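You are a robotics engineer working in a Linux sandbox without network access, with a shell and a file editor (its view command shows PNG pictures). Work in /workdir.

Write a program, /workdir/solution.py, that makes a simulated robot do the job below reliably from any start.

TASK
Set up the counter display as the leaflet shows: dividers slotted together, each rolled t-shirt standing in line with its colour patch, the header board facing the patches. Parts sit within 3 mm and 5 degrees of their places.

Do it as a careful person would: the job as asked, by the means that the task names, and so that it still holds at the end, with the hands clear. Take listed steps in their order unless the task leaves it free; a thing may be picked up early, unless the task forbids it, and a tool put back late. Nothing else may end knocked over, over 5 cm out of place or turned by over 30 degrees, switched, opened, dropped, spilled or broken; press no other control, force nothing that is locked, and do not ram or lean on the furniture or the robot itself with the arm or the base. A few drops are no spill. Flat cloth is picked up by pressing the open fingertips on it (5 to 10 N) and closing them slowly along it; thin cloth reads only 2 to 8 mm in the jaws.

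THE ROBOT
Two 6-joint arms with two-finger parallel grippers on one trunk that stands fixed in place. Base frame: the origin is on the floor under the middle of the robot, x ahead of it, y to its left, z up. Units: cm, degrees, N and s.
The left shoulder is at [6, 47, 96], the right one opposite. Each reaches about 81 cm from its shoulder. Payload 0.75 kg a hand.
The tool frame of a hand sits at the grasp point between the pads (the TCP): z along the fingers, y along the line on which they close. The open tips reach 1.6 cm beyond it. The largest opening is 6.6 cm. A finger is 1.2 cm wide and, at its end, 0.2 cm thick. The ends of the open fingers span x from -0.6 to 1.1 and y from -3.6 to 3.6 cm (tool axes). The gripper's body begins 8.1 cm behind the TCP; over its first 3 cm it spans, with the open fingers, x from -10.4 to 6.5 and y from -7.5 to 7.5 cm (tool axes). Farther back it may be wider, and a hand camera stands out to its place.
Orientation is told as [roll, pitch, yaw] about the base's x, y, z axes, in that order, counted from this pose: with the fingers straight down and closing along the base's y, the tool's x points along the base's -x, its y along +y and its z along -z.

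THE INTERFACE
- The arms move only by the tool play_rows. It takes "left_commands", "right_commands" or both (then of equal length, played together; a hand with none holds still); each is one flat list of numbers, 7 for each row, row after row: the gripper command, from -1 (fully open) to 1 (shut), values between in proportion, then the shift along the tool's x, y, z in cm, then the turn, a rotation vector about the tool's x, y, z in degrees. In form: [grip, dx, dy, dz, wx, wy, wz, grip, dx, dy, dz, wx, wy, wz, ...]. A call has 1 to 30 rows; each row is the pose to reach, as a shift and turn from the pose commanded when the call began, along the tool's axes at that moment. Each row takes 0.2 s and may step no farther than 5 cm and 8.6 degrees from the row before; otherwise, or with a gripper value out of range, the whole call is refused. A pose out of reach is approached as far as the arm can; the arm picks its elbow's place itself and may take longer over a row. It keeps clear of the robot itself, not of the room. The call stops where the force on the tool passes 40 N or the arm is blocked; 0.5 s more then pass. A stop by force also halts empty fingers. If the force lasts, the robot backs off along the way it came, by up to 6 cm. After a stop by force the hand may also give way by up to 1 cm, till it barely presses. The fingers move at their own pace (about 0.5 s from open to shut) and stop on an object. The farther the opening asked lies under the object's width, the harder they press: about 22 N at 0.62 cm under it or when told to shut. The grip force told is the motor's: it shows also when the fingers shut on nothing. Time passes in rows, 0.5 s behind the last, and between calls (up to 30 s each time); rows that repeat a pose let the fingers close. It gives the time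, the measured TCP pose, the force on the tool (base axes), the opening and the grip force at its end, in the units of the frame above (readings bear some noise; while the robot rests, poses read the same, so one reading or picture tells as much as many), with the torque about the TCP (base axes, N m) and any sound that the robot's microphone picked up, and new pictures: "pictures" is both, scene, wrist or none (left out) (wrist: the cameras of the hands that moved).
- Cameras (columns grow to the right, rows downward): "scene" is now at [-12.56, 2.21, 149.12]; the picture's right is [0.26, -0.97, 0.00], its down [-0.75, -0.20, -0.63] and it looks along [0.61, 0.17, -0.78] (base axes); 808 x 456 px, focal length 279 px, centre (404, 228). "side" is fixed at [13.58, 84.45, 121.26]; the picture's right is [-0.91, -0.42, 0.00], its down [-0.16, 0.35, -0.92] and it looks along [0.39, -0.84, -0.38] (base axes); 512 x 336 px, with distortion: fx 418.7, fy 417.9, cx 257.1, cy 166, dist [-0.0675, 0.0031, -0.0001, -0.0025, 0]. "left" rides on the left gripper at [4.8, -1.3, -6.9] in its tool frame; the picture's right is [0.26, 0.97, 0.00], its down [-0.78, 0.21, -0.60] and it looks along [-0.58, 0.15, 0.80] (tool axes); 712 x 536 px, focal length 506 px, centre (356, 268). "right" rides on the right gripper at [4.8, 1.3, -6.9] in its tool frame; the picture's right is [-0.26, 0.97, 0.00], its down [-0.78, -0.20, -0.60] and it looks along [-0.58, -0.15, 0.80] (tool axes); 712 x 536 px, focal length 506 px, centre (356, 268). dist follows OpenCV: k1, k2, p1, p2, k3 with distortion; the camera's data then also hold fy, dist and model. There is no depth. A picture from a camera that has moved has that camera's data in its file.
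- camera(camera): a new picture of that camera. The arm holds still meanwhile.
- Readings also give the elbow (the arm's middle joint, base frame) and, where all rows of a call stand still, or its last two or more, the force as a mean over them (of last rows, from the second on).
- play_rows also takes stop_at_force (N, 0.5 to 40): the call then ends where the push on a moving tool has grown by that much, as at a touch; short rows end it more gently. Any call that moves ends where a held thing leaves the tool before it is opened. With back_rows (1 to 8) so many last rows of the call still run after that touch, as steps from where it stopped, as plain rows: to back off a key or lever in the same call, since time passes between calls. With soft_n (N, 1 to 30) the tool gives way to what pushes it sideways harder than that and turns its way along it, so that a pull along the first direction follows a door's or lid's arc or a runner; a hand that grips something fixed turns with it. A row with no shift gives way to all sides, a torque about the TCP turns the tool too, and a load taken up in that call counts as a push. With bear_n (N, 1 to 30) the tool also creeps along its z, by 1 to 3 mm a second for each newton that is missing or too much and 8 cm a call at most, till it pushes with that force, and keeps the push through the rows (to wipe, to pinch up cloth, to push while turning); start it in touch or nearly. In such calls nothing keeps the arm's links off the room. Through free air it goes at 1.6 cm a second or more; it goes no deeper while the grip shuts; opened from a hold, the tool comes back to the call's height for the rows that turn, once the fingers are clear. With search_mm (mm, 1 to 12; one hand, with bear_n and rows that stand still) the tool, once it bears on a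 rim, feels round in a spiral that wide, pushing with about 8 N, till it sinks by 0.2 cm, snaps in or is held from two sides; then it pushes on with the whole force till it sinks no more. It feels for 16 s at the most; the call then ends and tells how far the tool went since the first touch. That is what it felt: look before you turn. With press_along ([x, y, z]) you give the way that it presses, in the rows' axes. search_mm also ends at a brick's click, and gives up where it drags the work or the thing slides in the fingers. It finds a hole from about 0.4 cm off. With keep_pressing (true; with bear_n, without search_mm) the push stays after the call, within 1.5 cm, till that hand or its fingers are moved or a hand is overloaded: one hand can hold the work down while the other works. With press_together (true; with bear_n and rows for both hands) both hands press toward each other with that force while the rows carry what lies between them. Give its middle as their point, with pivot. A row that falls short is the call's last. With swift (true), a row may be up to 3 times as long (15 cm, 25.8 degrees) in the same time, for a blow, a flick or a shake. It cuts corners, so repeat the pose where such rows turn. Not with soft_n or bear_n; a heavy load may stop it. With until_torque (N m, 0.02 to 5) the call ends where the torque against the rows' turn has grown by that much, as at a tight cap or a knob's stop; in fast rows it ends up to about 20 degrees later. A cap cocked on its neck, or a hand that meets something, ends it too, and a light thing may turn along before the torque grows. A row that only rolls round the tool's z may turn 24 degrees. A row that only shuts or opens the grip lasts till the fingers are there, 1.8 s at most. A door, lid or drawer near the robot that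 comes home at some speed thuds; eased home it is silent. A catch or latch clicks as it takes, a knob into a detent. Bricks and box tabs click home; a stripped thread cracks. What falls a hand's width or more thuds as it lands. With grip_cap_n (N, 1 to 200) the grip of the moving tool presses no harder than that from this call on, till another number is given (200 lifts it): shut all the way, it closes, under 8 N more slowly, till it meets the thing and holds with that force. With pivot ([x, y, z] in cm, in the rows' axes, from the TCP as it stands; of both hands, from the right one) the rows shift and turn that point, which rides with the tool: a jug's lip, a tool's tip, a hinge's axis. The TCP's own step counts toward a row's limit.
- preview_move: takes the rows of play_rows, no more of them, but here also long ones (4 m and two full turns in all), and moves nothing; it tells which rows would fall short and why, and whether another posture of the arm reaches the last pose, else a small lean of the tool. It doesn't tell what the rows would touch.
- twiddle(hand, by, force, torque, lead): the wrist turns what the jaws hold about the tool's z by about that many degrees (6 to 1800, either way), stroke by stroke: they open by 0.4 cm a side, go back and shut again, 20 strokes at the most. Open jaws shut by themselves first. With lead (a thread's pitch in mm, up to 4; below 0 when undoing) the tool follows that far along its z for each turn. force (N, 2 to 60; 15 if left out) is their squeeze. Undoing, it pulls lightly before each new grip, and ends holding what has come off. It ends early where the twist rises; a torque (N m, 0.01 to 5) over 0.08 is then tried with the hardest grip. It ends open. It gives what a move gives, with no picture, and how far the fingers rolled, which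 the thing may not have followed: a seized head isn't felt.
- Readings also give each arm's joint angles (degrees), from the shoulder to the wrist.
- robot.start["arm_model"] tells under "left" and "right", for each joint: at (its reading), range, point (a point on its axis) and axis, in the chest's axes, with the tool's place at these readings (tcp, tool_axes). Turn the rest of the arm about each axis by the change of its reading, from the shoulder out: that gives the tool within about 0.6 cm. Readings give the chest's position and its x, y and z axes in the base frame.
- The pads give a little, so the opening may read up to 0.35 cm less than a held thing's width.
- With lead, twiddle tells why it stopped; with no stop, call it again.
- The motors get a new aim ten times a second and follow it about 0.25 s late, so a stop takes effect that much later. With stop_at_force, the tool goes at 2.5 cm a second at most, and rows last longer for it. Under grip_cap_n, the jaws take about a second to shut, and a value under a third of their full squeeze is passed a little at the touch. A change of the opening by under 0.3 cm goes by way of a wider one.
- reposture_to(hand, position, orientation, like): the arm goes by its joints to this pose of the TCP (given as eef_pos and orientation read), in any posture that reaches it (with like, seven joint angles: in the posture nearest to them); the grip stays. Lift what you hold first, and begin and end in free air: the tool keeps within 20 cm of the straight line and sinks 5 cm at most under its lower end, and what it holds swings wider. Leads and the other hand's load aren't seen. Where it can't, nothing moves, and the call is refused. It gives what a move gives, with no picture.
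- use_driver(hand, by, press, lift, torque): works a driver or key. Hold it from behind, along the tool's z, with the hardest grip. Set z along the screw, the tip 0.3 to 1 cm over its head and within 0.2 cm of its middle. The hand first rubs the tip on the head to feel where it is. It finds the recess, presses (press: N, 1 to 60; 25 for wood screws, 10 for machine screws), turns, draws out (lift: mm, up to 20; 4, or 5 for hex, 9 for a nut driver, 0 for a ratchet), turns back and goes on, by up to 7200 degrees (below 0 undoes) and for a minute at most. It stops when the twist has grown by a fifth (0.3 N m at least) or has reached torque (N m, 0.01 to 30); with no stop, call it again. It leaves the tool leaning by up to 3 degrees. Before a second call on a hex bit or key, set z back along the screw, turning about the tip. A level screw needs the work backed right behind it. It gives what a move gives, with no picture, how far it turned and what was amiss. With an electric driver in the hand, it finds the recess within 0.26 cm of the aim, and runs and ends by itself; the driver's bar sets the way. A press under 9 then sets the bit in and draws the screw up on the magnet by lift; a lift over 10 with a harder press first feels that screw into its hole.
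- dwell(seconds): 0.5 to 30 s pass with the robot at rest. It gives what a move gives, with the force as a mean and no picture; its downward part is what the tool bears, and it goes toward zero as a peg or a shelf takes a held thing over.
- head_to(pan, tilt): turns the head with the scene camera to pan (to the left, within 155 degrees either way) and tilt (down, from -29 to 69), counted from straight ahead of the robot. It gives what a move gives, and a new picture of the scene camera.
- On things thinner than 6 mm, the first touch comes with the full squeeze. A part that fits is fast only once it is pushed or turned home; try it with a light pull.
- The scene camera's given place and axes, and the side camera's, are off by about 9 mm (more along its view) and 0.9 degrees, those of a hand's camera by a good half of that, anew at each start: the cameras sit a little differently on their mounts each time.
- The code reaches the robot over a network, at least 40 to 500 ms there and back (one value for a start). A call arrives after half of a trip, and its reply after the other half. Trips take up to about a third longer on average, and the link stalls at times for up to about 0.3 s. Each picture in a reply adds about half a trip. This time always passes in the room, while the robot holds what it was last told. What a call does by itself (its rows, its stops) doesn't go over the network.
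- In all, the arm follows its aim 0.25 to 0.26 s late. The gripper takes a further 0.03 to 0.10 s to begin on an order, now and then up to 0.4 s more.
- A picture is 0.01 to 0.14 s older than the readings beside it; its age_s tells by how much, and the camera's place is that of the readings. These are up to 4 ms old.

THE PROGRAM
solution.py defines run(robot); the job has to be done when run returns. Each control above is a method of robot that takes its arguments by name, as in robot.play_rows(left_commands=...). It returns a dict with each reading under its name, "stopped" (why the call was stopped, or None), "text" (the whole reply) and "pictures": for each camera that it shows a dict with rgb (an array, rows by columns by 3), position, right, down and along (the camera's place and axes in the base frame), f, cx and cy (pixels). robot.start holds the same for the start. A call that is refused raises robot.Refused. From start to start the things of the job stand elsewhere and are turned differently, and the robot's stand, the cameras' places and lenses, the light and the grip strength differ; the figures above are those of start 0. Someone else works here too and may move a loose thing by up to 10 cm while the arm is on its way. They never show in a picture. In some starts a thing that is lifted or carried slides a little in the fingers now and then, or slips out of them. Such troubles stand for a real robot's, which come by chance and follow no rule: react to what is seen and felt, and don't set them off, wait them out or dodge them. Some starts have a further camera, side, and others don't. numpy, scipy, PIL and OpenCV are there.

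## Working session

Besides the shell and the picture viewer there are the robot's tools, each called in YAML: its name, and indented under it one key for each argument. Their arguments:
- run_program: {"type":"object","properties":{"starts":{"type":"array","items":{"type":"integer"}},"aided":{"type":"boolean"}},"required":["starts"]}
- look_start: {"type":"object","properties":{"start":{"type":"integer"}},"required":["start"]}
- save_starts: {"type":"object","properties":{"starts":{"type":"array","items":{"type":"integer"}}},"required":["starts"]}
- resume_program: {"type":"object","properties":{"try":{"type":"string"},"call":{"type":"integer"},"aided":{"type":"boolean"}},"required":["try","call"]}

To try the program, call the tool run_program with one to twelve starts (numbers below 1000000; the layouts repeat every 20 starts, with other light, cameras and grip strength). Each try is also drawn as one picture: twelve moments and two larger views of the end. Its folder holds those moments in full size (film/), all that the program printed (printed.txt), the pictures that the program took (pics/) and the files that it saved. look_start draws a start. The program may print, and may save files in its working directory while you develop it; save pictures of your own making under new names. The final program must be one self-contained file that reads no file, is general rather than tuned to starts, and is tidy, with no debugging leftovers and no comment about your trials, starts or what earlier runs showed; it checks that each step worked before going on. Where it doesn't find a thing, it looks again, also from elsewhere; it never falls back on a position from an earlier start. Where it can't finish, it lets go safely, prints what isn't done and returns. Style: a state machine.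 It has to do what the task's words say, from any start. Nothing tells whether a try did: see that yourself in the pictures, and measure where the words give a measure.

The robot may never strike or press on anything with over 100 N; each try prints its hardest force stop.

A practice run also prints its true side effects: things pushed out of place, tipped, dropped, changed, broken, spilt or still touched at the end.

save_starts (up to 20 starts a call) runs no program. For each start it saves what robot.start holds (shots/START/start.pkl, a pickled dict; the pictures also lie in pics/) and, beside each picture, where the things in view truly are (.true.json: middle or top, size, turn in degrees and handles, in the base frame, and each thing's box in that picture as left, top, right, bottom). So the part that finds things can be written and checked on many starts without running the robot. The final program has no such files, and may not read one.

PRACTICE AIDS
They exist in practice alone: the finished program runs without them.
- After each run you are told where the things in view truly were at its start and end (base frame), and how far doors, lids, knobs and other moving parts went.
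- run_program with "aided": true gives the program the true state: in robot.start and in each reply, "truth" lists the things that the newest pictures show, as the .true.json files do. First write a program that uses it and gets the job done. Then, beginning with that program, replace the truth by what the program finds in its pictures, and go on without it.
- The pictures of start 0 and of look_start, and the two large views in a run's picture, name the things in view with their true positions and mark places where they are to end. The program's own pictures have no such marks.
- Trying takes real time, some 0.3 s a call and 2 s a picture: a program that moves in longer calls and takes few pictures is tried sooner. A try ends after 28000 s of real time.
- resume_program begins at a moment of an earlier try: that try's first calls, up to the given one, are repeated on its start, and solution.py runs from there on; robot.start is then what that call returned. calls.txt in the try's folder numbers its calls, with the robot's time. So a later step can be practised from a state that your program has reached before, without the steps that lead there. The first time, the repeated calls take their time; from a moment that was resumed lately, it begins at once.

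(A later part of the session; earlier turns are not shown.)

```bash
cd /workdir && ls && wc -l src/*.py && cat build.sh && cat src/a_geometry.py
```

```text
build.sh
dev
pics
runs
shots
solution.py
src
start0
tmp
  258 src/a_geometry.py
  152 src/b_arm.py
  321 src/c_vision.py
  106 src/d_motion.py
  173 src/e_plan.py
  269 src/f_job.py
   74 src/z_debug.py
 1353 total
#!/bin/bash
# build.sh [extra python line]
cd /workdir
{ cat src/[a-y]_*.py; echo; echo "STATES = [n for n in 'find_tray survey choose reach grasp carry align insert release finish search recover inspect set_down right_up nudge'.split() if hasattr(Job, n)]"; cat src/z_debug.py; echo "$1"; } > ${OUT:-solution.py}
python -m py_compile ${OUT:-solution.py}
"""Sets up the counter display: dividers, rolled t-shirts and header board.

The parts are found by matching their edges in the pictures.  The same matches
calibrate both arms and their cameras, so that the program works in true poses.
A state machine (class Job) then moves one part at a time and checks each step.
Units are cm and, unless a name or a call says degrees, radians.
"""
from functools import lru_cache
from itertools import combinations, product

import cv2
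import numpy as np
from scipy.spatial import ConvexHull
from scipy.spatial.transform import Rotation

X, Y, Z = np.eye(3)


# ---------------------------------------------------------------- poses

def pose(position=(0, 0, 0), rotation=np.eye(3)):
    T = np.eye(4)
    T[:3, :3], T[:3, 3] = rotation, position
    return T


def inv(T):
    return pose(-T[:3, :3].T @ T[:3, 3], T[:3, :3].T)


def apply(T, points):
    return np.asarray(points) @ T[:3, :3].T + T[:3, 3]


def rotate(vector):
    return cv2.Rodrigues(np.asarray(vector, float))[0]


def turn(axis, degrees):
    return pose(rotation=rotate(axis * np.radians(degrees)))


def step(d):
    """The pose for a shift d[:3] and a rotation vector d[3:]."""
    return pose(d[:3], rotate(d[3:]))


def gap(A, B):
    """Shift and rotation vector from B to A, along the outer axes."""
    turned = Rotation.from_matrix(A[:3, :3] @ B[:3, :3].T).as_rotvec()
    return np.r_[A[:3, 3] - B[:3, 3], turned]


def raised(T, height):
    return pose(height * Z) @ T


def adjoint(T):
    """Turns a small step in the frame T into the same motion in the outer frame."""
    R = T[:3, :3]
    return np.block([[R, np.cross(T[:3, 3], R.T).T], [np.zeros((3, 3)), R]])


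def spread(shift, degrees):
    """Covariance of a pose from its standard deviations."""
    return np.diag(np.r_[np.ones(3) * shift, np.ones(3) * np.radians(degrees)] ** 2)


def root(covariance):
    values, vectors = np.linalg.eigh(covariance)
    keep = values > 1e-12
    return vectors[:, keep] * np.sqrt(values[keep])


def norm(vectors):
    return np.linalg.norm(vectors, axis=-1)


def bearing(vector):
    return np.degrees(np.arctan2(vector[1], vector[0]))


def wrap(degrees):
    return (degrees + 180) % 360 - 180


# ---------------------------------------------------------------- shapes
# A part's frame lies in the middle of its foot, z up, x from its front to its back.

TRAY_X, TRAY_Y, TRAY_HEIGHT, TRAY_FLOOR = 8.675, 11.355, 6.17, 0.6
PITCH, GRID_X, HEADER_X = 5.3, -0.2, 7.81
PATCH_Z = 2.40, 4.18
BOARD = 0.3
ROLL_RADIUS, ROLL_HEIGHT = 2.2, 9.0
OPEN, TIP = 6.6, 1.57


class Shape:
    """Convex solids that hide and obstruct, and straight edges that a camera can see."""

    def __init__(self, length=0.0, height=0.0):
        self.length, self.height = length, height
        self.solids, self.corners = [], np.zeros((0, 3))
        self.skin = np.zeros((0, 3))
        self.edges = np.zeros((0, 4, 3))

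    def solid(self, corners):
        corners = np.array(corners, float)
        planes = np.unique(ConvexHull(corners).equations.round(5), axis=0)
        touches = np.abs(corners @ planes[:, :3].T + planes[:, 3]) < 1e-3
        ridges = [np.linspace(corners[i], corners[j], int(norm(corners[i] - corners[j]) / 0.5) + 2)
                  for i, j in combinations(range(len(corners)), 2) if (touches[i] & touches[j]).sum() > 1]
        self.solids.append(planes)
        self.corners = np.vstack([self.corners, corners])
        self.skin = np.vstack([self.skin, *ridges])

    def box(self, xs, ys, zs):
        self.solid(list(product(xs, ys, zs)))

    def edge(self, a, b, *faces):
        """An edge from a to b that shows where one of its faces (their normals) does."""
        a, b = np.array(a, float), np.array(b, float)
        count = int(norm(b - a) / 0.4 + 0.3)
        along = (b - a) / norm(b - a)
        samples = [[a + (b - a) * (i + 0.5) / count, along, faces[0], faces[-1]] for i in range(count)]
        self.edges = np.concatenate([self.edges, np.reshape(samples, (-1, 4, 3))])

    def outline(self, eye):
        """Points and directions of the edges that face an eye."""
        sight = eye - self.edges[:, 0]
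        facing = np.einsum('nfi,ni->nf', self.edges[:, 2:], sight).max(1) > 0.03 * norm(sight)
        return self.edges[facing, 0], self.edges[facing, 1]

    def hides(self, eye, points, margin=-0.01):
        hidden = np.zeros(len(points), bool)
        for planes in self.solids:
            room = margin - planes[:, 3] - planes[:, :3] @ eye
            rate = (points - eye) @ planes[:, :3].T
            reach = room / np.where(rate == 0, 1e-9, rate)
            enter, leave = np.where(rate < 0, reach, 0).max(1), np.where(rate >= 0, reach, 1).min(1)
            hidden |= enter < np.minimum(leave, 1)
        return hidden

    def distance(self, points):
        return np.min([(points @ planes[:, :3].T + planes[:, 3]).max(1) for planes in self.solids], axis=0)


class Roll(Shape):
    """A rolled t-shirt: a cylinder with rounded rims, seen by its silhouette."""
    RIM = 0.3

    def __init__(self):
        super().__init__(2 * ROLL_RADIUS, ROLL_HEIGHT)
        angles = np.arange(48) * np.pi / 24
        self.ring = np.c_[np.cos(angles), np.sin(angles), 0 * angles]
        self.solid([u * (ROLL_RADIUS - 0.08) + z * Z for u in self.ring[::3] for z in (0.12, ROLL_HEIGHT - 0.12)])

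    def outline(self, eye):
        points, directions = [], []
        if norm(eye[:2]) > ROLL_RADIUS:
            heights = np.arange(0.6, ROLL_HEIGHT - 0.5, 0.3)
            for side in (-1, 1):
                angle = np.arctan2(eye[1], eye[0]) + side * np.arccos(ROLL_RADIUS / norm(eye[:2]))
                points.append(ROLL_RADIUS * np.array([np.cos(angle), np.sin(angle), 0]) + np.outer(heights, Z))
                directions.append(np.tile(Z, (len(heights), 1)))
        for z, outward in ((self.RIM, -Z), (ROLL_HEIGHT - self.RIM, Z)):
            core = self.ring * (ROLL_RADIUS - self.RIM) + z * Z
            across, along = ((eye - core) * self.ring).sum(1), (eye - core) @ outward
            normal = np.abs(along)[:, None] * self.ring + np.outer(np.abs(across), outward)
            grazed = across * along < 0
            points.append((core + self.RIM * normal / norm(normal)[:, None])[grazed])
            directions.append(np.cross(Z, self.ring)[grazed])
        return np.vstack(points), np.vstack(directions)

    def distance(self, points):
        return np.maximum(norm(points[:, :2]) - ROLL_RADIUS, np.abs(points[:, 2] - ROLL_HEIGHT / 2) - ROLL_HEIGHT / 2)


def board_shape(length, height, notches=(), notches_up=False, top_corner=0.23):
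    shape, half = Shape(length, height), length / 2
    near, far = (top_corner, 0.38) if notches_up else (0.38, top_corner)
    rim = [(-half, near), (near - half, 0)]
    for y in notches:
        rim += [(y - 0.51, 0), (y - 0.19, 0.32), (y - 0.19, 2.87), (y + 0.19, 2.87), (y + 0.19, 0.32), (y + 0.51, 0)]
    rim += [(half - near, 0), (half, near), (half, height - far), (half - far, height),
            (far - half, height), (-half, height - far)]
    rim = np.array([(0, y, height - z if notches_up else z) for y, z in rim], float)[::-1 if notches_up else 1]
    for a, b in zip(rim, np.roll(rim, -1, axis=0)):
        for face in (X, -X):
            shape.edge(a + face * BOARD / 2, b + face * BOARD / 2, face, np.cross(b - a, X) / norm(b - a))
    shape.box((-BOARD / 2, BOARD / 2), (-half, half), (0, height))
    return shape


def tray_shape():
    shape = Shape(2 * TRAY_Y, TRAY_HEIGHT)
    top, inner_x, inner_y, pad_y = TRAY_HEIGHT, 8.0, 10.87, 10.45
    shape.box((-TRAY_X, TRAY_X), (-TRAY_Y, TRAY_Y), (0, TRAY_FLOOR))
    grooves = [GRID_X - PITCH / 2, GRID_X + PITCH / 2]
    pads = np.reshape([-inner_x] + [x + d for x in grooves for d in (-0.185, 0.185)] + [HEADER_X - 0.185], (3, 2))
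    for s in (-1, 1):
        shape.box((s * inner_x, s * TRAY_X), (-TRAY_Y, TRAY_Y), (0, top))
        shape.box((-TRAY_X, TRAY_X), (s * pad_y, s * TRAY_Y), (0, top))
        for z, face in ((0, []), (top, [Z])):
            shape.edge((s * TRAY_X, -TRAY_Y, z), (s * TRAY_X, TRAY_Y, z), s * X, *face)
            shape.edge((-TRAY_X, s * TRAY_Y, z), (TRAY_X, s * TRAY_Y, z), s * Y, *face)
        shape.edge((s * inner_x, -pad_y, top), (s * inner_x, pad_y, top), -s * X, Z)
        shape.edge((s * inner_x, -pad_y, TRAY_FLOOR), (s * inner_x, pad_y, TRAY_FLOOR), -s * X)
        for k in (-1, 1):
            shape.edge((k * TRAY_X, s * TRAY_Y, 0), (k * TRAY_X, s * TRAY_Y, top), k * X, s * Y)
        for a, b in pads:
            shape.edge((a + 0.3, s * pad_y, top), (b - 0.3, s * pad_y, top), Z, -s * Y)
            shape.edge((a + 0.3, s * inner_y, top), (b - 0.3, s * inner_y, top), Z)
        for x in pads.ravel()[1:]:
            shape.edge((x, s * pad_y, TRAY_FLOOR), (x, s * pad_y, top - 0.3), -s * Y)
    prints = [(-10.63, 10.63, 1.78, 4.81)] + [(y - 2, y + 2, *PATCH_Z) for y in COLUMNS]
    for y0, y1, z0, z1 in prints:
        frame = [(-TRAY_X - 0.01, y, z) for y, z in ((y0, z0), (y1, z0), (y1, z1), (y0, z1), (y0, z0))]
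        for a, b in zip(frame, frame[1:]):
            shape.edge(a, b, -X)
    return shape


@lru_cache(maxsize=None)
def finger_shape(width):
    """Both fingers in the tool frame, with the edges that their own camera sees."""
    shape = Shape()
    for s in (-1, 1):
        def at(x, y, z):
            return x, s * (y + width / 2), z
        waist = [at(x, y, -3) for x, y in product((-1.77, 1.76), (0.45, 2.19))]
        shape.solid(waist + [at(x, y, TIP) for x, y in product((-0.15, 0.82), (0, 0.2))])
        shape.solid(waist + [at(x, y, z) for x, y, z in product((-2.7, 2.9), (0.45, 2.5), (-5.5, -8.1))])
        inward = -s * Y
        shape.edge(at(0.70, 0, TIP), at(-0.07, 0, TIP), inward)
        shape.edge(at(-0.146, -0.006, 1.557), at(-1.772, 0.446, -3), inward)
        shape.edge(at(0.831, 0.191, 1.583), at(1.5, 1.633, -1.728), X)
    return shape


def wrist_shape(side):
    """The gripper's body, its cameras and the wrist, in the tool frame."""
    shape = Shape()
    shape.box((-2.6, 2.6), (-7.5, 7.5), (-12.5, -8.1))
    shape.box((-3.5, 3.5), (-3.0, 3.0), (-22.0, -11.0))
    shape.box((-10.6, -2.6), (-2.4, 2.4), (-14.0, -9.5))
    shape.box((2.6, 7.0), (-side * 2.9, side * 0.3), (-10.5, -6.9))
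    return shape


COLUMNS = PITCH * np.array([1.5, 0.5, -0.5, -1.5])
SHAPES = {
    'tray': tray_shape(),
    'long divider': board_shape(21.58, 5.6, (-PITCH, 0, PITCH), notches_up=True),
    'short divider': board_shape(15.5, 5.6, (-PITCH / 2, PITCH / 2)),
    'header board': board_shape(21.58, 16.5, top_corner=0.67),
    't-shirt': Roll(),
}
```

```bash
cd /workdir && cat src/b_arm.py src/c_vision.py
```

```text
# ---------------------------------------------------------------- what is uncertain

class Frame:
    """An uncertain pose; corrections are small steps along its own axes."""

    def __init__(self, T=np.eye(4)):
        self.T = T

    def correct(self, d):
        self.T = self.T @ step(d)


class Offsets:
    """By how much an arm's joints truly stand off their readings."""

    def __init__(self):
        self.angles = np.zeros(6)

    def correct(self, d):
        self.angles = self.angles + d


class Belief:
    """One covariance over all uncertain items, six numbers each."""

    def __init__(self):
        self.items, self.P = [], np.zeros((0, 0))

    def reset(self, item, covariance):
        if item not in self.items:
            item.columns = slice(len(self.P), len(self.P) + 6)
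            self.items.append(item)
            self.P = np.pad(self.P, (0, 6))
        self.P[item.columns] = self.P[:, item.columns] = 0
        self.widen(item, covariance)

    def widen(self, item, covariance):
        self.P[item.columns, item.columns] += covariance

    def correct(self, d):
        for item in self.items:
            item.correct(d[item.columns])

    def snapshot(self):
        return self.P.copy(), [dict(vars(item)) for item in self.items]

    def restore(self, snapshot):
        self.P = snapshot[0]
        for item, values in zip(self.items, snapshot[1]):
            vars(item).update(values)

    def motion(self, item, effect):
        """Spreads an item's 6 x 6 effect over the columns of all items."""
        full = np.zeros((6, len(self.P)))
        full[:, item.columns] = effect
        return full


# ---------------------------------------------------------------- arms

JOINTS = [0, 1, 3, 4, 5, 6]
FINGERS_DOWN = np.diag([-1.0, 1.0, -1.0])
WRIST = np.array([0, 0, -20.0])


def leaning(yaw, tilt, roll=0):
    """A tool rotation whose fingers lean by tilt towards the bearing yaw (degrees)."""
    return turn(Z, yaw) @ turn(Y, -tilt) @ turn(X, roll) @ pose(rotation=FINGERS_DOWN)


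def camera_pose(picture):
    axes = np.c_[picture['right'], picture['down'], picture['along']]
    return pose(picture['position'], Rotation.from_matrix(axes).as_matrix())


class Arm:
    """Kinematics and calibration of one arm.  q are the joint angles as they are read."""

    def __init__(self, name, start):
        model, chest = start['arm_model'][name], np.array(start['chest position'])
        self.name, self.side = name, 1 if name == 'left' else -1
        self.zero = np.radians(model['at'])[JOINTS]
        self.limits = np.radians(model['range'])[JOINTS]
        self.axes = np.array(model['axis'])[JOINTS]
        self.axes /= norm(self.axes)[:, None]
        self.points = np.array(model['point'])[JOINTS] + chest
        self.flange = pose(model['tcp'] + chest, Rotation.from_matrix(np.transpose(model['tool_axes'])).as_matrix())
        self.shoulder = self.points[1]
        self.body = wrist_shape(self.side)
        self.base, self.offsets, self.jitter = Frame(pose(self.shoulder)), Offsets(), Frame()
        self.mount = Frame(inv(self.told_pose(start)) @ camera_pose(start['pictures'][name]))
        self.read(start)

    def doubt(self, belief):
        belief.reset(self.base, spread(2, [0.6, 0.6, 2]))
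        belief.reset(self.offsets, np.diag(np.radians([1.5, 1, 1, 3, 3, 3]) ** 2))
        belief.reset(self.mount, spread([0.5, 0.5, 1.1], 0.5))
        belief.reset(self.jitter, spread(0, 0))

    def told_pose(self, reply):
        rotation = Rotation.from_euler('xyz', reply[self.name + '_orientation'], degrees=True).as_matrix()
        return pose(reply[self.name + '_eef_pos'], rotation @ FINGERS_DOWN)

    def read(self, reply):
        self.q = self.solve(self.told_pose(reply), np.radians(reply[self.name + '_joint angles'])[JOINTS])
        self.width = reply[self.name + '_width']

    def chain(self, q):
        """The tool pose of the flawless arm, and its joints' axes and points."""
        T, axes, points = np.eye(4), np.zeros((6, 3)), np.zeros((6, 3))
        for j in range(6):
            axes[j], points[j] = T[:3, :3] @ self.axes[j], apply(T, self.points[j])
            R = rotate(axes[j] * (q[j] - self.zero[j]))
            T = pose(points[j] - R @ points[j], R) @ T
        return T @ self.flange, axes, points

    def solve(self, T, q):
        """Joint angles near q that bring the flawless arm to T."""
        for _ in range(40):
            at, axes, points = self.chain(q)
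            miss = gap(T, at)
            if np.abs(miss).max() < 1e-4:
                break
            J = np.vstack([np.cross(axes, at[:3, 3] - points).T, axes.T])
            change = np.linalg.lstsq(J, miss, rcond=1e-6)[0]
            q = np.clip(q + change / max(1, np.abs(change).max() / 0.3), *self.limits.T)
        return q

    def stand(self):
        return self.base.T @ pose(-self.shoulder)

    def tool(self, q=None):
        """Where the tool truly is at the readings q."""
        q = self.q if q is None else q
        return self.stand() @ self.chain(q + self.offsets.angles)[0] @ self.jitter.T

    def angles(self, T, q):
        """The readings near q at which the tool truly is at T."""
        return self.solve(inv(self.stand()) @ T, q + self.offsets.angles) - self.offsets.angles

    def stretch(self, T):
        """How far the wrist is from the shoulder with the tool at T."""
        return norm(apply(T, WRIST) - self.base.T[:3, 3])

    def motion(self, belief, q):
        """How the true tool moves with each correction of the belief."""
        _, axes, points = self.chain(q + self.offsets.angles)
        joints = adjoint(self.stand()) @ np.vstack([np.cross(points, axes).T, axes.T])
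        return (belief.motion(self.base, adjoint(self.base.T)) + belief.motion(self.offsets, joints)
                + belief.motion(self.jitter, adjoint(self.tool(q))))


# ---------------------------------------------------------------- pictures

class View:
    """A picture, with the state of the arms when it was taken."""
    BINS = 12

    def __init__(self, picture, arm, arms):
        self.arm, self.told = arm, camera_pose(picture)
        self.q = {a: a.q for a in arms}
        self.widths = {a: round(max(a.width, 0), 1) for a in arms}
        self.rgb, self.f = np.ascontiguousarray(picture['rgb']), picture['f']
        self.centre = np.array([picture['cx'], picture['cy']]) - 0.5
        self.size = np.array(self.rgb.shape[1::-1])
        self.smooth = cv2.GaussianBlur(self.rgb.astype(np.float32), (0, 0), 0.7)
        self.maps = None

    def camera(self):
        return self.arm.tool(self.q[self.arm]) @ self.arm.mount.T if self.arm else self.told

    def pixels(self, local):
        return local[..., :2] / np.maximum(local[..., 2:], 0.1) * self.f + self.centre

    def inside(self, pixels):
        return ((pixels > 4) & (pixels < self.size - 5)).all(-1)

    def on_plane(self, pixels, height):
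        """Where the rays of these pixels meet a level plane; far away if they don't."""
        camera = self.camera()
        rays = np.c_[(pixels - self.centre) / self.f, np.ones(len(pixels))] @ camera[:3, :3].T
        return camera[:3, 3] + rays * ((height - camera[2, 3]) / np.minimum(rays[:, 2:], -1e-3))

    def slopes(self, T, points, directions):
        """Pixels and normals of edges of a thing at T, and how its motion shifts them across."""
        camera = self.camera()
        M = inv(camera) @ T
        local = apply(M, points)
        pixels = self.pixels(local)
        along = self.pixels(apply(M, points + 0.01 * directions)) - pixels
        normals = along[:, ::-1] * [-1, 1] / (norm(along)[:, None] + 1e-12)
        depth = local[:, 2]
        pull = np.c_[normals, -(normals * local[:, :2]).sum(1) / depth] * (self.f / depth)[:, None] @ camera[:3, :3].T
        return pixels, normals, np.c_[pull, np.cross(apply(T, points), pull)]

    def bins(self, normals):
        return np.round(np.arctan2(normals[..., 1], normals[..., 0]) * self.BINS / np.pi).astype(int) % self.BINS

    def edge_distance(self, pixels, normals):
        """Pixels to the nearest edge of the picture that runs the same way."""
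        if self.maps is None:
            soft = cv2.GaussianBlur(self.smooth, (0, 0), 0.5)
            dx, dy = cv2.Sobel(soft, cv2.CV_32F, 1, 0), cv2.Sobel(soft, cv2.CV_32F, 0, 1)
            best = (dx * dx + dy * dy).argmax(2)[..., None]
            dx, dy = (np.take_along_axis(d, best, 2)[..., 0].astype(np.int16) for d in (dx, dy))
            edges = cv2.Canny(dx, dy, 20, 40, L2gradient=True) > 0
            angles = np.arctan2(dy, dx) * self.BINS / np.pi
            self.maps = np.zeros((self.BINS, *edges.shape), np.float16)
            for b in range(self.BINS):
                alike = edges & (np.abs((angles - b + self.BINS / 2) % self.BINS - self.BINS / 2) < 1.1)
                self.maps[b] = np.minimum(cv2.distanceTransform((~alike).astype(np.uint8), cv2.DIST_L2, 3), 99)
        at = np.clip(np.round(pixels), 0, self.size - 1).astype(int)
        return self.maps[self.bins(normals), at[..., 1], at[..., 0]].astype(np.float32)

    def crossings(self, pixels, normals, radius):
        """Offsets and strengths of the five clearest edges along each normal."""
        offsets = np.arange(-radius - 2, radius + 3.0)
        lines = pixels[:, None] + offsets[:, None] * normals[:, None]
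        profile = 0
        for aside in range(-2, 3):
            at = (lines + aside * (normals[:, ::-1] * [1, -1])[:, None]).astype(np.float32)
            profile += cv2.remap(self.smooth, at, None, cv2.INTER_CUBIC, borderMode=cv2.BORDER_REPLICATE) / 5
        slope = norm(profile[:, 2:] - profile[:, :-2]) / 2
        a, b, c = slope[:, :-2], slope[:, 1:-1], slope[:, 2:]
        peaks = np.where((b > a) & (b >= c), b, 0)
        places = offsets[2:-2] + np.clip(0.5 * (a - c) / np.minimum(a - 2 * b + c, -1e-6), -0.5, 0.5)
        order = np.argsort(-peaks, axis=1)[:, :5]
        peaks = np.take_along_axis(peaks, order, 1)
        return np.take_along_axis(places, order, 1), peaks ** 2 / (peaks ** 2 + 36)

    def segments(self):
        """The picture's straight lines, as pairs of pixels."""
        large = cv2.resize(self.rgb.max(2), None, fx=2, fy=2, interpolation=cv2.INTER_CUBIC)
        lines = cv2.createLineSegmentDetector().detect(large)[0]
        return np.zeros((0, 2, 2)) if lines is None else lines.reshape(-1, 2, 2) / 2 - 0.25

    def tints(self, points):
        """Colours at these points, as two log ratios that don't depend on brightness."""
        at = np.round(self.pixels(apply(inv(self.camera()), points))).astype(int)
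        red, green, blue = np.log(self.smooth[at[:, 1], at[:, 0]] + 4).T
        return np.c_[red - (green + blue) / 2, (green - blue) * 0.87]


def match_edges(A, offsets, strengths, z, blurs):
    """Finds the correction z (unit prior) whose edge shifts A z best meet the crossings.

    Returns z and its information matrix."""
    start = z
    for blur in blurs:
        miss = offsets - (A @ (z - start))[:, None]
        odds = strengths * np.exp(-0.5 * (miss / blur) ** 2)
        odds *= 0.25 / blur ** 2 / (odds.sum(1, keepdims=True) + 0.15)
        information = A.T @ (odds.sum(1)[:, None] * A) + np.eye(len(z))
        z = z + np.linalg.solve(information, A.T @ (odds * miss).sum(1) - z)
    return z, information


# ---------------------------------------------------------------- the things on the counter

class Thing(Frame):
    """The tray or a part.  T is its pose in the room or, while an arm holds it, in that tool."""

    def __init__(self, kind, T):
        super().__init__(T)
        self.kind, self.shape = kind, SHAPES[kind]
        self.holder = None
        self.column = None

    def pose(self, view=None):
        if self.holder is None:
            return self.T
        return self.holder.tool(view.q[self.holder] if view else None) @ self.T


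class World:
    """Keeps the things and the arms' calibration in step with the pictures."""

    def __init__(self, arms):
        self.arms, self.things, self.belief = arms, [], Belief()
        self.random = np.random.default_rng(0)
        for arm in arms:
            arm.doubt(self.belief)

    def add(self, thing, covariance):
        if thing not in self.things:
            self.things.append(thing)
        self.belief.reset(thing, covariance)

    def shown(self, view, points, skip=None):
        """Which of these points the view shows; skip is a thing that hides nothing."""
        camera = view.camera()
        eye, local = camera[:3, 3], apply(inv(camera), points)
        shown = (local[:, 2] > 1) & view.inside(view.pixels(local))
        blockers = [(thing.shape, thing.pose(view), -0.01) for thing in self.things if thing is not skip]
        for arm in self.arms:
            tool = arm.tool(view.q[arm])
            blockers.append((finger_shape(view.widths[arm]), tool, 0.08))
            if arm is not view.arm:
                blockers.append((arm.body, tool, 0.2))
        sight = (points - eye) / norm(points - eye)[:, None]
        for shape, T, margin in blockers:
            corners = apply(T, shape.corners) - eye
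            middle = corners.mean(0)
            near = shown & (norm(np.cross(sight, middle)) < norm(corners - middle).max() + 0.5)
            if near.any():
                back = inv(T)
                shown[near] = ~shape.hides(apply(back, eye), apply(back, points[near]), margin)
        return shown

    def outline(self, view, thing, T):
        """The edge points and directions, in its own frame, that a thing at T would show."""
        eye = apply(inv(T), view.camera()[:3, 3])
        points, directions = thing.shape.outline(eye)
        keep = ~thing.shape.hides(eye, points)
        points, directions = points[keep], directions[keep]
        keep = self.shown(view, apply(T, points), thing)
        return points[keep], directions[keep]

    def in_view(self, view):
        return [t for t in self.things if len(self.outline(view, t, t.pose(view))[0]) >= 12]

    def support(self, view, thing, T):
        """The share of a thing's edge points that lie on edges of the picture, and their number."""
        pixels, normals, _ = view.slopes(T, *self.outline(view, thing, T))
        return (view.edge_distance(pixels, normals) < 1.5).sum() / max(len(pixels), 1), len(pixels)

    def rater(self, views, thing, T):
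        """A function that rates small steps of a thing from T, and how its edges feel these steps."""
        seen, feel = [], np.zeros((6, 6))
        for view in views:
            points, directions = self.outline(view, thing, T)
            stride = len(points) // 130 + 1
            points, directions = points[::stride], directions[::stride]
            if len(points):
                _, normals, slopes = view.slopes(T, points, directions)
                seen.append((view, inv(view.camera()) @ T, points, normals, stride))
                J = slopes @ adjoint(T)
                feel += J.T @ J / len(J) / len(views)

        def rate(steps, blur):
            turns, score = Rotation.from_rotvec(steps[:, 3:]).as_matrix(), np.zeros(len(steps))
            for view, M, points, normals, stride in seen:
                local = points @ (M[:3, :3] @ turns).transpose(0, 2, 1) + apply(M, steps[:, :3])[:, None]
                pixels = view.pixels(local)
                nearness = np.exp(-0.5 * (view.edge_distance(pixels, normals) / blur) ** 2)
                score += stride * ((nearness - 0.4) * view.inside(pixels)).sum(1)
            return score
        return rate, feel

    def search(self, views, thing, T, covariance):
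        """The step from T, within this covariance, that suits the views best, and its score."""
        rate, feel = self.rater(views, thing, T)
        L = root(covariance)
        feel, unit = L.T @ feel @ L, np.eye(L.shape[1])
        draws = int(np.clip(40 * np.sqrt(np.linalg.det(feel / 25 + unit)), 300, 60000))
        z = self.random.normal(size=(draws, len(unit)))
        z[0] = 0
        for blur in (6, 5, 4, 3, 2, 1.4, 1):
            score = np.concatenate([rate(part @ L.T, blur) for part in np.array_split(z, len(z) // 2000 + 1)])
            score -= 0.5 * (z * z).sum(1)
            best = z[np.argsort(-score)[:int(np.sqrt(len(z)) / 4)]]
            near = root(np.linalg.inv(feel / (0.6 * blur) ** 2 + unit))
            z = np.repeat(best, 70, axis=0)
            z = np.vstack([best, z + self.random.normal(size=z.shape) @ near.T])
        return L @ best[0], score.max()

    def drift(self, view, thing):
        """How a thing moves against the view's camera with each correction of the belief."""
        belief, arm = self.belief, view.arm
        motion = -arm.motion(belief, view.q[arm]) - belief.motion(arm.mount, adjoint(view.camera()))
        if thing.holder:
            motion += thing.holder.motion(belief, view.q[thing.holder])
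        return motion + belief.motion(thing, adjoint(thing.pose(view)))

    def lock_on(self, view, thing):
        """The correction that puts a thing where it matches the view best, if it may be pixels away."""
        T = thing.pose(view)
        drift = adjoint(inv(T)) @ self.drift(view, thing)
        covariance = drift @ self.belief.P @ drift.T
        if np.trace(self.rater([view], thing, T)[1] @ covariance) < 2.5 ** 2:
            return np.zeros(len(self.belief.P))
        found, _ = self.search([view], thing, T, 1.7 * covariance)
        return self.belief.P @ drift.T @ np.linalg.pinv(covariance, 1e-9) @ found

    def edge_rows(self, view, things, fingers):
        """Pixels, normals and dependence on the belief of all edge points in view."""
        rows = []
        for thing in things:
            T = thing.pose(view)
            pixels, normals, slopes = view.slopes(T, *self.outline(view, thing, T))
            rows.append((pixels, normals, slopes @ self.drift(view, thing)))
        if fingers:
            arm = view.arm
            edges = finger_shape(view.widths[arm]).edges
            pixels, normals, slopes = view.slopes(arm.tool(view.q[arm]), edges[:, 0], edges[:, 1])
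            J = -slopes @ self.belief.motion(arm.mount, adjoint(view.camera()))
            rows.append([a[view.inside(pixels)] for a in (pixels, normals, J)])
        return [np.concatenate(a) for a in zip(*rows)]

    def fit(self, view, things, first, fingers):
        belief = self.belief
        L = root(belief.P)
        z = np.zeros(L.shape[1])
        for thing in [t for t in first if t in things]:
            change = self.lock_on(view, thing)
            belief.correct(change)
            z += np.linalg.lstsq(L, change, rcond=None)[0]
        for radius, blurs in ((6, (2, 1.5, 1.2, 1)), (3, (1, 0.7, 0.7)), (3, (0.7, 0.7))):
            pixels, normals, J = self.edge_rows(view, things, fingers) if things else [[]] * 3
            if len(pixels) == 0:
                return
            better, information = match_edges(J @ L, *view.crossings(pixels, normals, radius), z, blurs)
            belief.correct(L @ (better - z))
            z = better
        belief.P = L @ np.linalg.solve(information, L.T)

    def absorb(self, view, first=(), fingers=False, enough=0.55):
        """Corrects the belief by a view, locking on to the things in first beforehand.

        Returns the support of each thing in view; one with too little has corrected nothing."""
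        belief = self.belief
        for arm in self.arms:
            belief.reset(arm.jitter, spread(0.03, 0.04))
        belief.widen(view.arm.offsets, np.eye(6) * np.radians(0.01) ** 2)
        things, seen = self.in_view(view), {}
        while things:
            before = belief.snapshot()
            self.fit(view, things, first, fingers)
            seen.update({t: self.support(view, t, t.pose(view)) for t in things})
            if all(seen[t][0] >= enough for t in things):
                break
            belief.restore(before)
            things = [t for t in things if seen[t][0] >= enough]
        for arm in self.arms:
            arm.jitter.T = np.eye(4)
        return seen

    def straight_guesses(self, views, kind, floor):
        """Upright poses of a board or tray whose top runs along a line of a picture, best first."""
        thing, guesses = Thing(kind, np.eye(4)), []
        sides = [pose(s * TRAY_X * X) for s in (-1, 1)] if kind == 'tray' else [np.eye(4)]
        for view in views:
            ends = view.on_plane(view.segments().reshape(-1, 2), floor + thing.shape.height).reshape(-1, 2, 3)
            for a, b in ends:
                middle, spare = (a + b) / 2, thing.shape.length - norm(b - a)
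                if not (-2 < spare < thing.shape.length - 4 and on_counter(middle)):
                    continue
                heading = wrap(2 * (bearing(b - a) - 90)) / 2
                slides = np.outer(np.linspace(-1, 1, 61) * (spare / 2 + 1), np.eye(6)[1])
                for side in sides:
                    T = pose([*middle[:2], floor]) @ turn(Z, heading) @ side
                    scores = self.rater([view], thing, T)[0](slides, 2)
                    guesses.append((scores.max(), T @ step(slides[scores.argmax()])))
        return [T for score, T in sorted(guesses, key=lambda g: -g[0]) if score > 0]

    def round_guesses(self, views, floor):
        """Places where the views show something like a standing roll, best first."""
        thing, guesses = Thing('t-shirt', np.eye(4)), []
        shifts = np.array([(x, y, 0, 0, 0, 0) for x, y in product(np.arange(-2, 2.1, 0.25), repeat=2)])
        for x, y in product(np.arange(*COUNTER_X, 4), np.arange(*COUNTER_Y, 4)):
            T = pose([x, y, floor])
            scores = self.rater(views, thing, T)[0](shifts, 2)
            guesses.append((scores.max(), T @ step(shifts[scores.argmax()])))
        return [T for score, T in sorted(guesses, key=lambda g: -g[0]) if score > 0]


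COUNTER_X, COUNTER_Y = (26, 78), (-56, 56)


def on_counter(point):
    return COUNTER_X[0] < point[0] < COUNTER_X[1] and COUNTER_Y[0] < point[1] < COUNTER_Y[1]
```

```bash
cd /workdir && cat src/d_motion.py src/e_plan.py
```

```text
# ---------------------------------------------------------------- moving the arms

REACH = 59.8
SAG = np.radians([[0, 0, 0, 0], [-0.0098, 0, -0.0207, 0.0203], [0, -0.0133, -0.0038, -0.0459],
                  [0, 0, -0.0682, -0.0256], [0, 0, -0.0457, -0.0273], [0, 0, 0, 0]])
FRICTION = np.radians([0.294, 0, 0.385, 0.109, 0.082, 0.33])
FRICTION_PER_LEVER = np.radians([0, 0.015, 0, 0, 0, 0])


class Stopped(Exception):
    """The robot ended a move early."""


def between(A, B, share):
    """A tool pose on the way from A to B; the wrist goes straight and so stays in reach."""
    start, end = A @ pose(WRIST), B @ pose(WRIST)
    d = share * gap(end, start)
    return pose(start[:3, 3] + d[:3], rotate(d[3:]) @ start[:3, :3]) @ pose(-WRIST)


def way_length(A, B):
    """In cm, with a turn counted by how far it swings the hand."""
    d = gap(B, A)
    return max(norm(d[:3]), 33 * norm(d[3:]))


class Driver:
    """Moves one arm to true poses, leading its soft joints by their sag and friction."""

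    def __init__(self, robot, arm, arms):
        self.robot, self.arm, self.arms = robot, arm, arms
        self.command, self.opening, self.bias = None, OPEN, np.zeros(6)

    def note(self, reply):
        for arm in self.arms:
            arm.read(reply)
        return reply

    def lead(self, q, heading):
        """The pose to command so that the joints stop at q when moving in the given directions."""
        tool, axes, points = self.arm.chain(q)
        hand = apply(tool, -12 * Z)
        levers = np.array([np.cross(Z, axes) @ p for p in (points[2], points[4], hand)]).T
        levers -= (np.cross(Z, axes) * points).sum(1)[:, None]
        levers = np.c_[-levers, np.cross(Z, axes) @ tool[:3, 0]]
        friction = FRICTION + FRICTION_PER_LEVER * np.abs(levers[:, 2])
        return self.arm.chain(q + (SAG * levers).sum(1) + friction * heading + self.bias)[0]

    def anchor(self, lift=0.0):
        """Commands an absolute pose where the tool is, since rows count from the last command."""
        arm = self.arm
        self.bias = np.zeros(6)
        T = self.lead(arm.solve(raised(arm.chain(arm.q)[0], lift), arm.q), 0)
        orientation = Rotation.from_matrix(T[:3, :3] @ FINGERS_DOWN).as_euler('xyz', degrees=True)
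        self.note(self.robot.reposture_to(hand=arm.name, position=T[:3, 3].tolist(), orientation=orientation.tolist(),
                                          like=np.insert(np.degrees(arm.q), 2, 0).tolist()))
        self.command = T

    def play(self, commands, picture=False):
        rows = []
        for T in commands:
            rows += [1 - 2 * self.opening / OPEN, *gap(inv(self.command) @ T, np.eye(4)) * np.repeat([1, 180 / np.pi], 3)]
        options = {self.arm.name + '_commands': [float(v) for v in rows], 'pictures': 'wrist' if picture else 'none'}
        reply = self.note(self.robot.play_rows(**options))
        self.command = commands[-1]
        if reply['stopped']:
            self.anchor()
            raise Stopped(reply['stopped'])
        return View(reply['pictures'][self.arm.name], self.arm, self.arms) if picture else None

    def look(self):
        return self.play([self.command], picture=True)

    def grip(self, opening):
        self.opening = float(np.clip(opening, 0, OPEN))
        self.play([self.command] * 3)

    def move(self, *goals, pace=2.3, picture=False):
        """Goes through the goals, easing in and out of each; pace is in cm a row."""
        arm, commands = self.arm, []
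        at, q, heading = arm.tool(), arm.q, np.zeros(6)
        for goal in goals:
            stages = int(way_length(at, goal) / pace / 23) + 1
            for end in [between(at, goal, (i + 1) / stages) for i in range(stages)]:
                leg, count = [], int(way_length(at, end) / pace) + 3
                for t in np.arange(1, count + 1) / count:
                    ahead = arm.angles(between(at, end, t * t * (3 - 2 * t)), q)
                    heading, q = np.clip(heading + (ahead - q) / np.radians(0.04), -1, 1), ahead
                    leg.append(self.lead(q, heading))
                if len(commands) + len(leg) > 26:
                    self.play(commands)
                    commands = []
                commands, at = commands + leg, end
        return self.play(commands + commands[-1:] * 3 + [self.lead(q, 0)], picture)

    def settle(self, goal, tolerance=0.1):
        """Takes out what a load or the joints' friction left of the way to a goal in free air."""
        arm = self.arm
        for _ in range(3):
            miss = gap(goal, arm.tool())
            if max(norm(miss[:3]), 15 * norm(miss[3:])) < tolerance:
                return
            self.bias = np.clip(self.bias + 0.8 * (arm.angles(goal, arm.q) - arm.q), -0.03, 0.03)
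            self.move(goal)


# ---------------------------------------------------------------- planning

HOVER = 1.5
BACK = pose(-8 * Z)


class Place:
    """Where a part belongs, in the tray's frame."""

    def __init__(self, kind, x, y, yaw=0, column=None):
        self.kind, self.column = kind, column
        self.T = pose([x, y, TRAY_FLOOR]) @ turn(Z, yaw)
        self.tries = 0


def leaflet_order():
    places = [Place('long divider', GRID_X + s * PITCH / 2, 0) for s in (1, -1)]
    places += [Place('short divider', GRID_X, s * PITCH, 90) for s in (1, 0, -1)]
    places += [Place('t-shirt', GRID_X + s * PITCH, y, column=c) for c, y in enumerate(COLUMNS) for s in (1, 0, -1)]
    return places + [Place('header board', HEADER_X, 0)]


def alike_turns(kind):
    """The turns about its upright axis after which a part fits its place as before."""
    return {'t-shirt': range(0, 360, 10), 'header board': [0]}.get(kind, [0, 180])


def approach_width(kind):
    return OPEN if kind == 't-shirt' else 2.6


def release_width(kind):
    return 0.8 + (2 * ROLL_RADIUS if kind == 't-shirt' else BOARD)


def grips(kind):
    """Ways to pinch a part near its top, cheapest first: cost and tool pose in the part's frame."""
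    shape, pad = SHAPES[kind], pose([-0.3, 0, -1.1])
    if kind == 't-shirt':
        return [(tilt / 10, pose((shape.height - 1.9) * Z) @ leaning(0, tilt) @ pad) for tilt in range(0, 41, 4)]
    ways = []
    for side, tilt, along in product((1, -1), range(0, 66, 5), np.arange(-1, shape.length / 2 - 1.5, 0.5)):
        if kind != 'long divider' or abs(along - PITCH * round(along / PITCH)) > 0.9:
            grip = pose([0, side * along, shape.height - 1.6]) @ leaning(-90 * side, tilt) @ pad
            ways.append((tilt / 20 + (along / 3) ** 2 / 2, grip))
    return sorted(ways, key=lambda way: way[0])


def bounds(shape, T):
    corners = apply(T, shape.corners)
    return corners.min(0), corners.max(0)


def separation(a, A, b, B):
    """About how far shape a at A is from shape b at B; negative if they overlap."""
    M = inv(B) @ A
    return min(b.distance(apply(M, a.skin)).min(), a.distance(apply(inv(M), b.skin)).min())


class Move:
    """One arm takes a part at source with a grip and brings it to target."""

    def __init__(self, cost, arm, part, grip, source, target):
        self.cost, self.arm, self.part = cost, arm, part
        self.grip, self.source, self.target = grip, source, target


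class Planner:
    """Chooses grips and ways that are in reach and clear of the things in the world."""

    def __init__(self, world, tray):
        self.world, self.tray = world, tray

    def floor(self):
        return self.tray.T[2, 3]

    def resting(self, skip=None):
        return [(t.shape, t.T, *bounds(t.shape, t.T)) for t in self.world.things if t is not skip and not t.holder]

    def room(self, movers, obstacles, plenty=2.0):
        """The least distance, up to plenty, from the moving shapes to obstacles and counter."""
        for shape, T in movers:
            low, high = bounds(shape, T)
            plenty = min(plenty, low[2] - self.floor())
            for other, at, other_low, other_high in obstacles:
                if max((low - other_high).max(), (other_low - high).max()) < plenty:
                    plenty = min(plenty, separation(shape, T, other, at))
        return plenty

    def hand(self, arm, tool, width):
        return [(finger_shape(round(width, 1)), tool), (arm.body, tool)]

    def clear_lift(self, part, T):
        """How far a part at T has to rise to be above everything next to it."""
        low, high = bounds(part.shape, T)
        tops = [top[2] for _, _, foot, top in self.resting(part)
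                if max((low - top)[:2].max(), (foot - high)[:2].max()) < 2.0]
        return max(tops + [self.floor() + 1.2]) + HOVER - low[2]

    def stance(self, arm, part, poses, grip, width, lift, obstacles):
        """The cost of the best of these alike poses for holding a part with a grip, and that pose."""
        rated = []
        for T in poses:
            tool = T @ grip
            stretch = max(arm.stretch(tool), arm.stretch(raised(tool, lift)))
            swing = wrap(bearing(np.cross(tool[:3, 1], Z)) - bearing(tool[:3, 3] - arm.shoulder))
            if stretch < REACH and abs(swing) < 100:
                rated.append(((max(stretch - 57, 0) / 2) ** 2 + (swing / 70) ** 2, T))
        best = (np.inf, None)
        for cost, T in sorted(rated, key=lambda r: r[0]):
            if cost >= best[0]:
                break
            tool = T @ grip
            room = self.room(self.hand(arm, tool, width) + self.hand(arm, tool @ pose(-3 * Z), width), obstacles, 1.0)
            cost += ((1 - room) / 0.4) ** 2
            if room > 0.1 and cost < best[0]:
                best = cost, T
        return best

    def best_move(self, arm, part, source, target):
        """The cheapest way for an arm to bring a part from source to target, or None."""
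        obstacles, best = self.resting(part), None
        turns = [turn(Z, angle) for angle in alike_turns(part.kind)]
        ends = [([T @ t for t in turns], width, self.clear_lift(part, T))
                for T, width in ((target, release_width(part.kind)), (source, approach_width(part.kind)))]
        for cost, grip in grips(part.kind):
            chosen = []
            for poses, width, lift in ends:
                if cost < (best.cost if best else np.inf):
                    extra, T = self.stance(arm, part, poses, grip, width, lift, obstacles)
                    cost += extra
                    chosen.append(T)
            if cost < (best.cost if best else np.inf) and separation(arm.body, grip, part.shape, np.eye(4)) > 0.3:
                best = Move(cost, arm, part, grip, chosen[1], chosen[0])
        return best

    def cheapest(self, parts, target):
        moves = [self.best_move(arm, part, part.T, target) for part in parts for arm in self.world.arms]
        return min(filter(None, moves), key=lambda move: move.cost, default=None)

    def relay_spot(self, part, ground):
        """A free place among where the things stood at first, as near to both shoulders as can be."""
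        obstacles = self.resting(part)
        spots = [pose([x, y, self.floor()]) for x, y in product(np.arange(*COUNTER_X, 0.5), np.arange(-20, 20))
                 if (ground @ [x, y, 1]).max() < 0.5]
        spots.sort(key=lambda T: max(norm(T[:2, 3] - arm.shoulder[:2]) for arm in self.world.arms))
        return next((T for T in spots if self.room([(part.shape, raised(T, 2.0))], obstacles) >= 1.9), None)

    def within_reach(self, arm, T):
        inward = (arm.shoulder - apply(T, WRIST)) * [1, 1, 0]
        while arm.stretch(T) > REACH:
            T = pose(0.2 * inward / norm(inward)) @ T
        return T

    def way(self, arm, goal, width, load=None):
        """Tool poses that lead up, across and down to a goal, over whatever stands between."""
        start, obstacles = arm.tool(), self.resting()
        for height in max(start[2, 3], goal[2, 3]) + np.arange(0, 15, 1.5):
            up, down = (self.within_reach(arm, raised(T, height - T[2, 3])) for T in (start, goal))
            tools = [between(up, down, t) for t in np.linspace(0, 1, int(way_length(up, down) / 1.5) + 2)]
            if all(self.room(self.hand(arm, T, width) + ([(load.shape, T @ load.T)] if load else []), obstacles, HOVER)
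                   > HOVER - 0.4 for T in tools):
                break
        return [T for T, end in ((up, start), (down, goal)) if way_length(T, end) > 0.3] + [goal]

    def viewpoint(self, arm, point, swing, tilt, roll, distance):
        """A tool pose, well above the things, whose camera has a point in the clear part of its picture."""
        R = leaning(bearing(point - arm.shoulder) + arm.side * swing, tilt, roll)
        sight = np.array([-0.47, 0.13 * arm.side, 0.87])
        T = pose(point) @ R @ pose(-arm.mount.T[:3, 3] - distance * sight)
        return self.within_reach(arm, raised(T, max(0, self.floor() + 22 - T[2, 3])))
```

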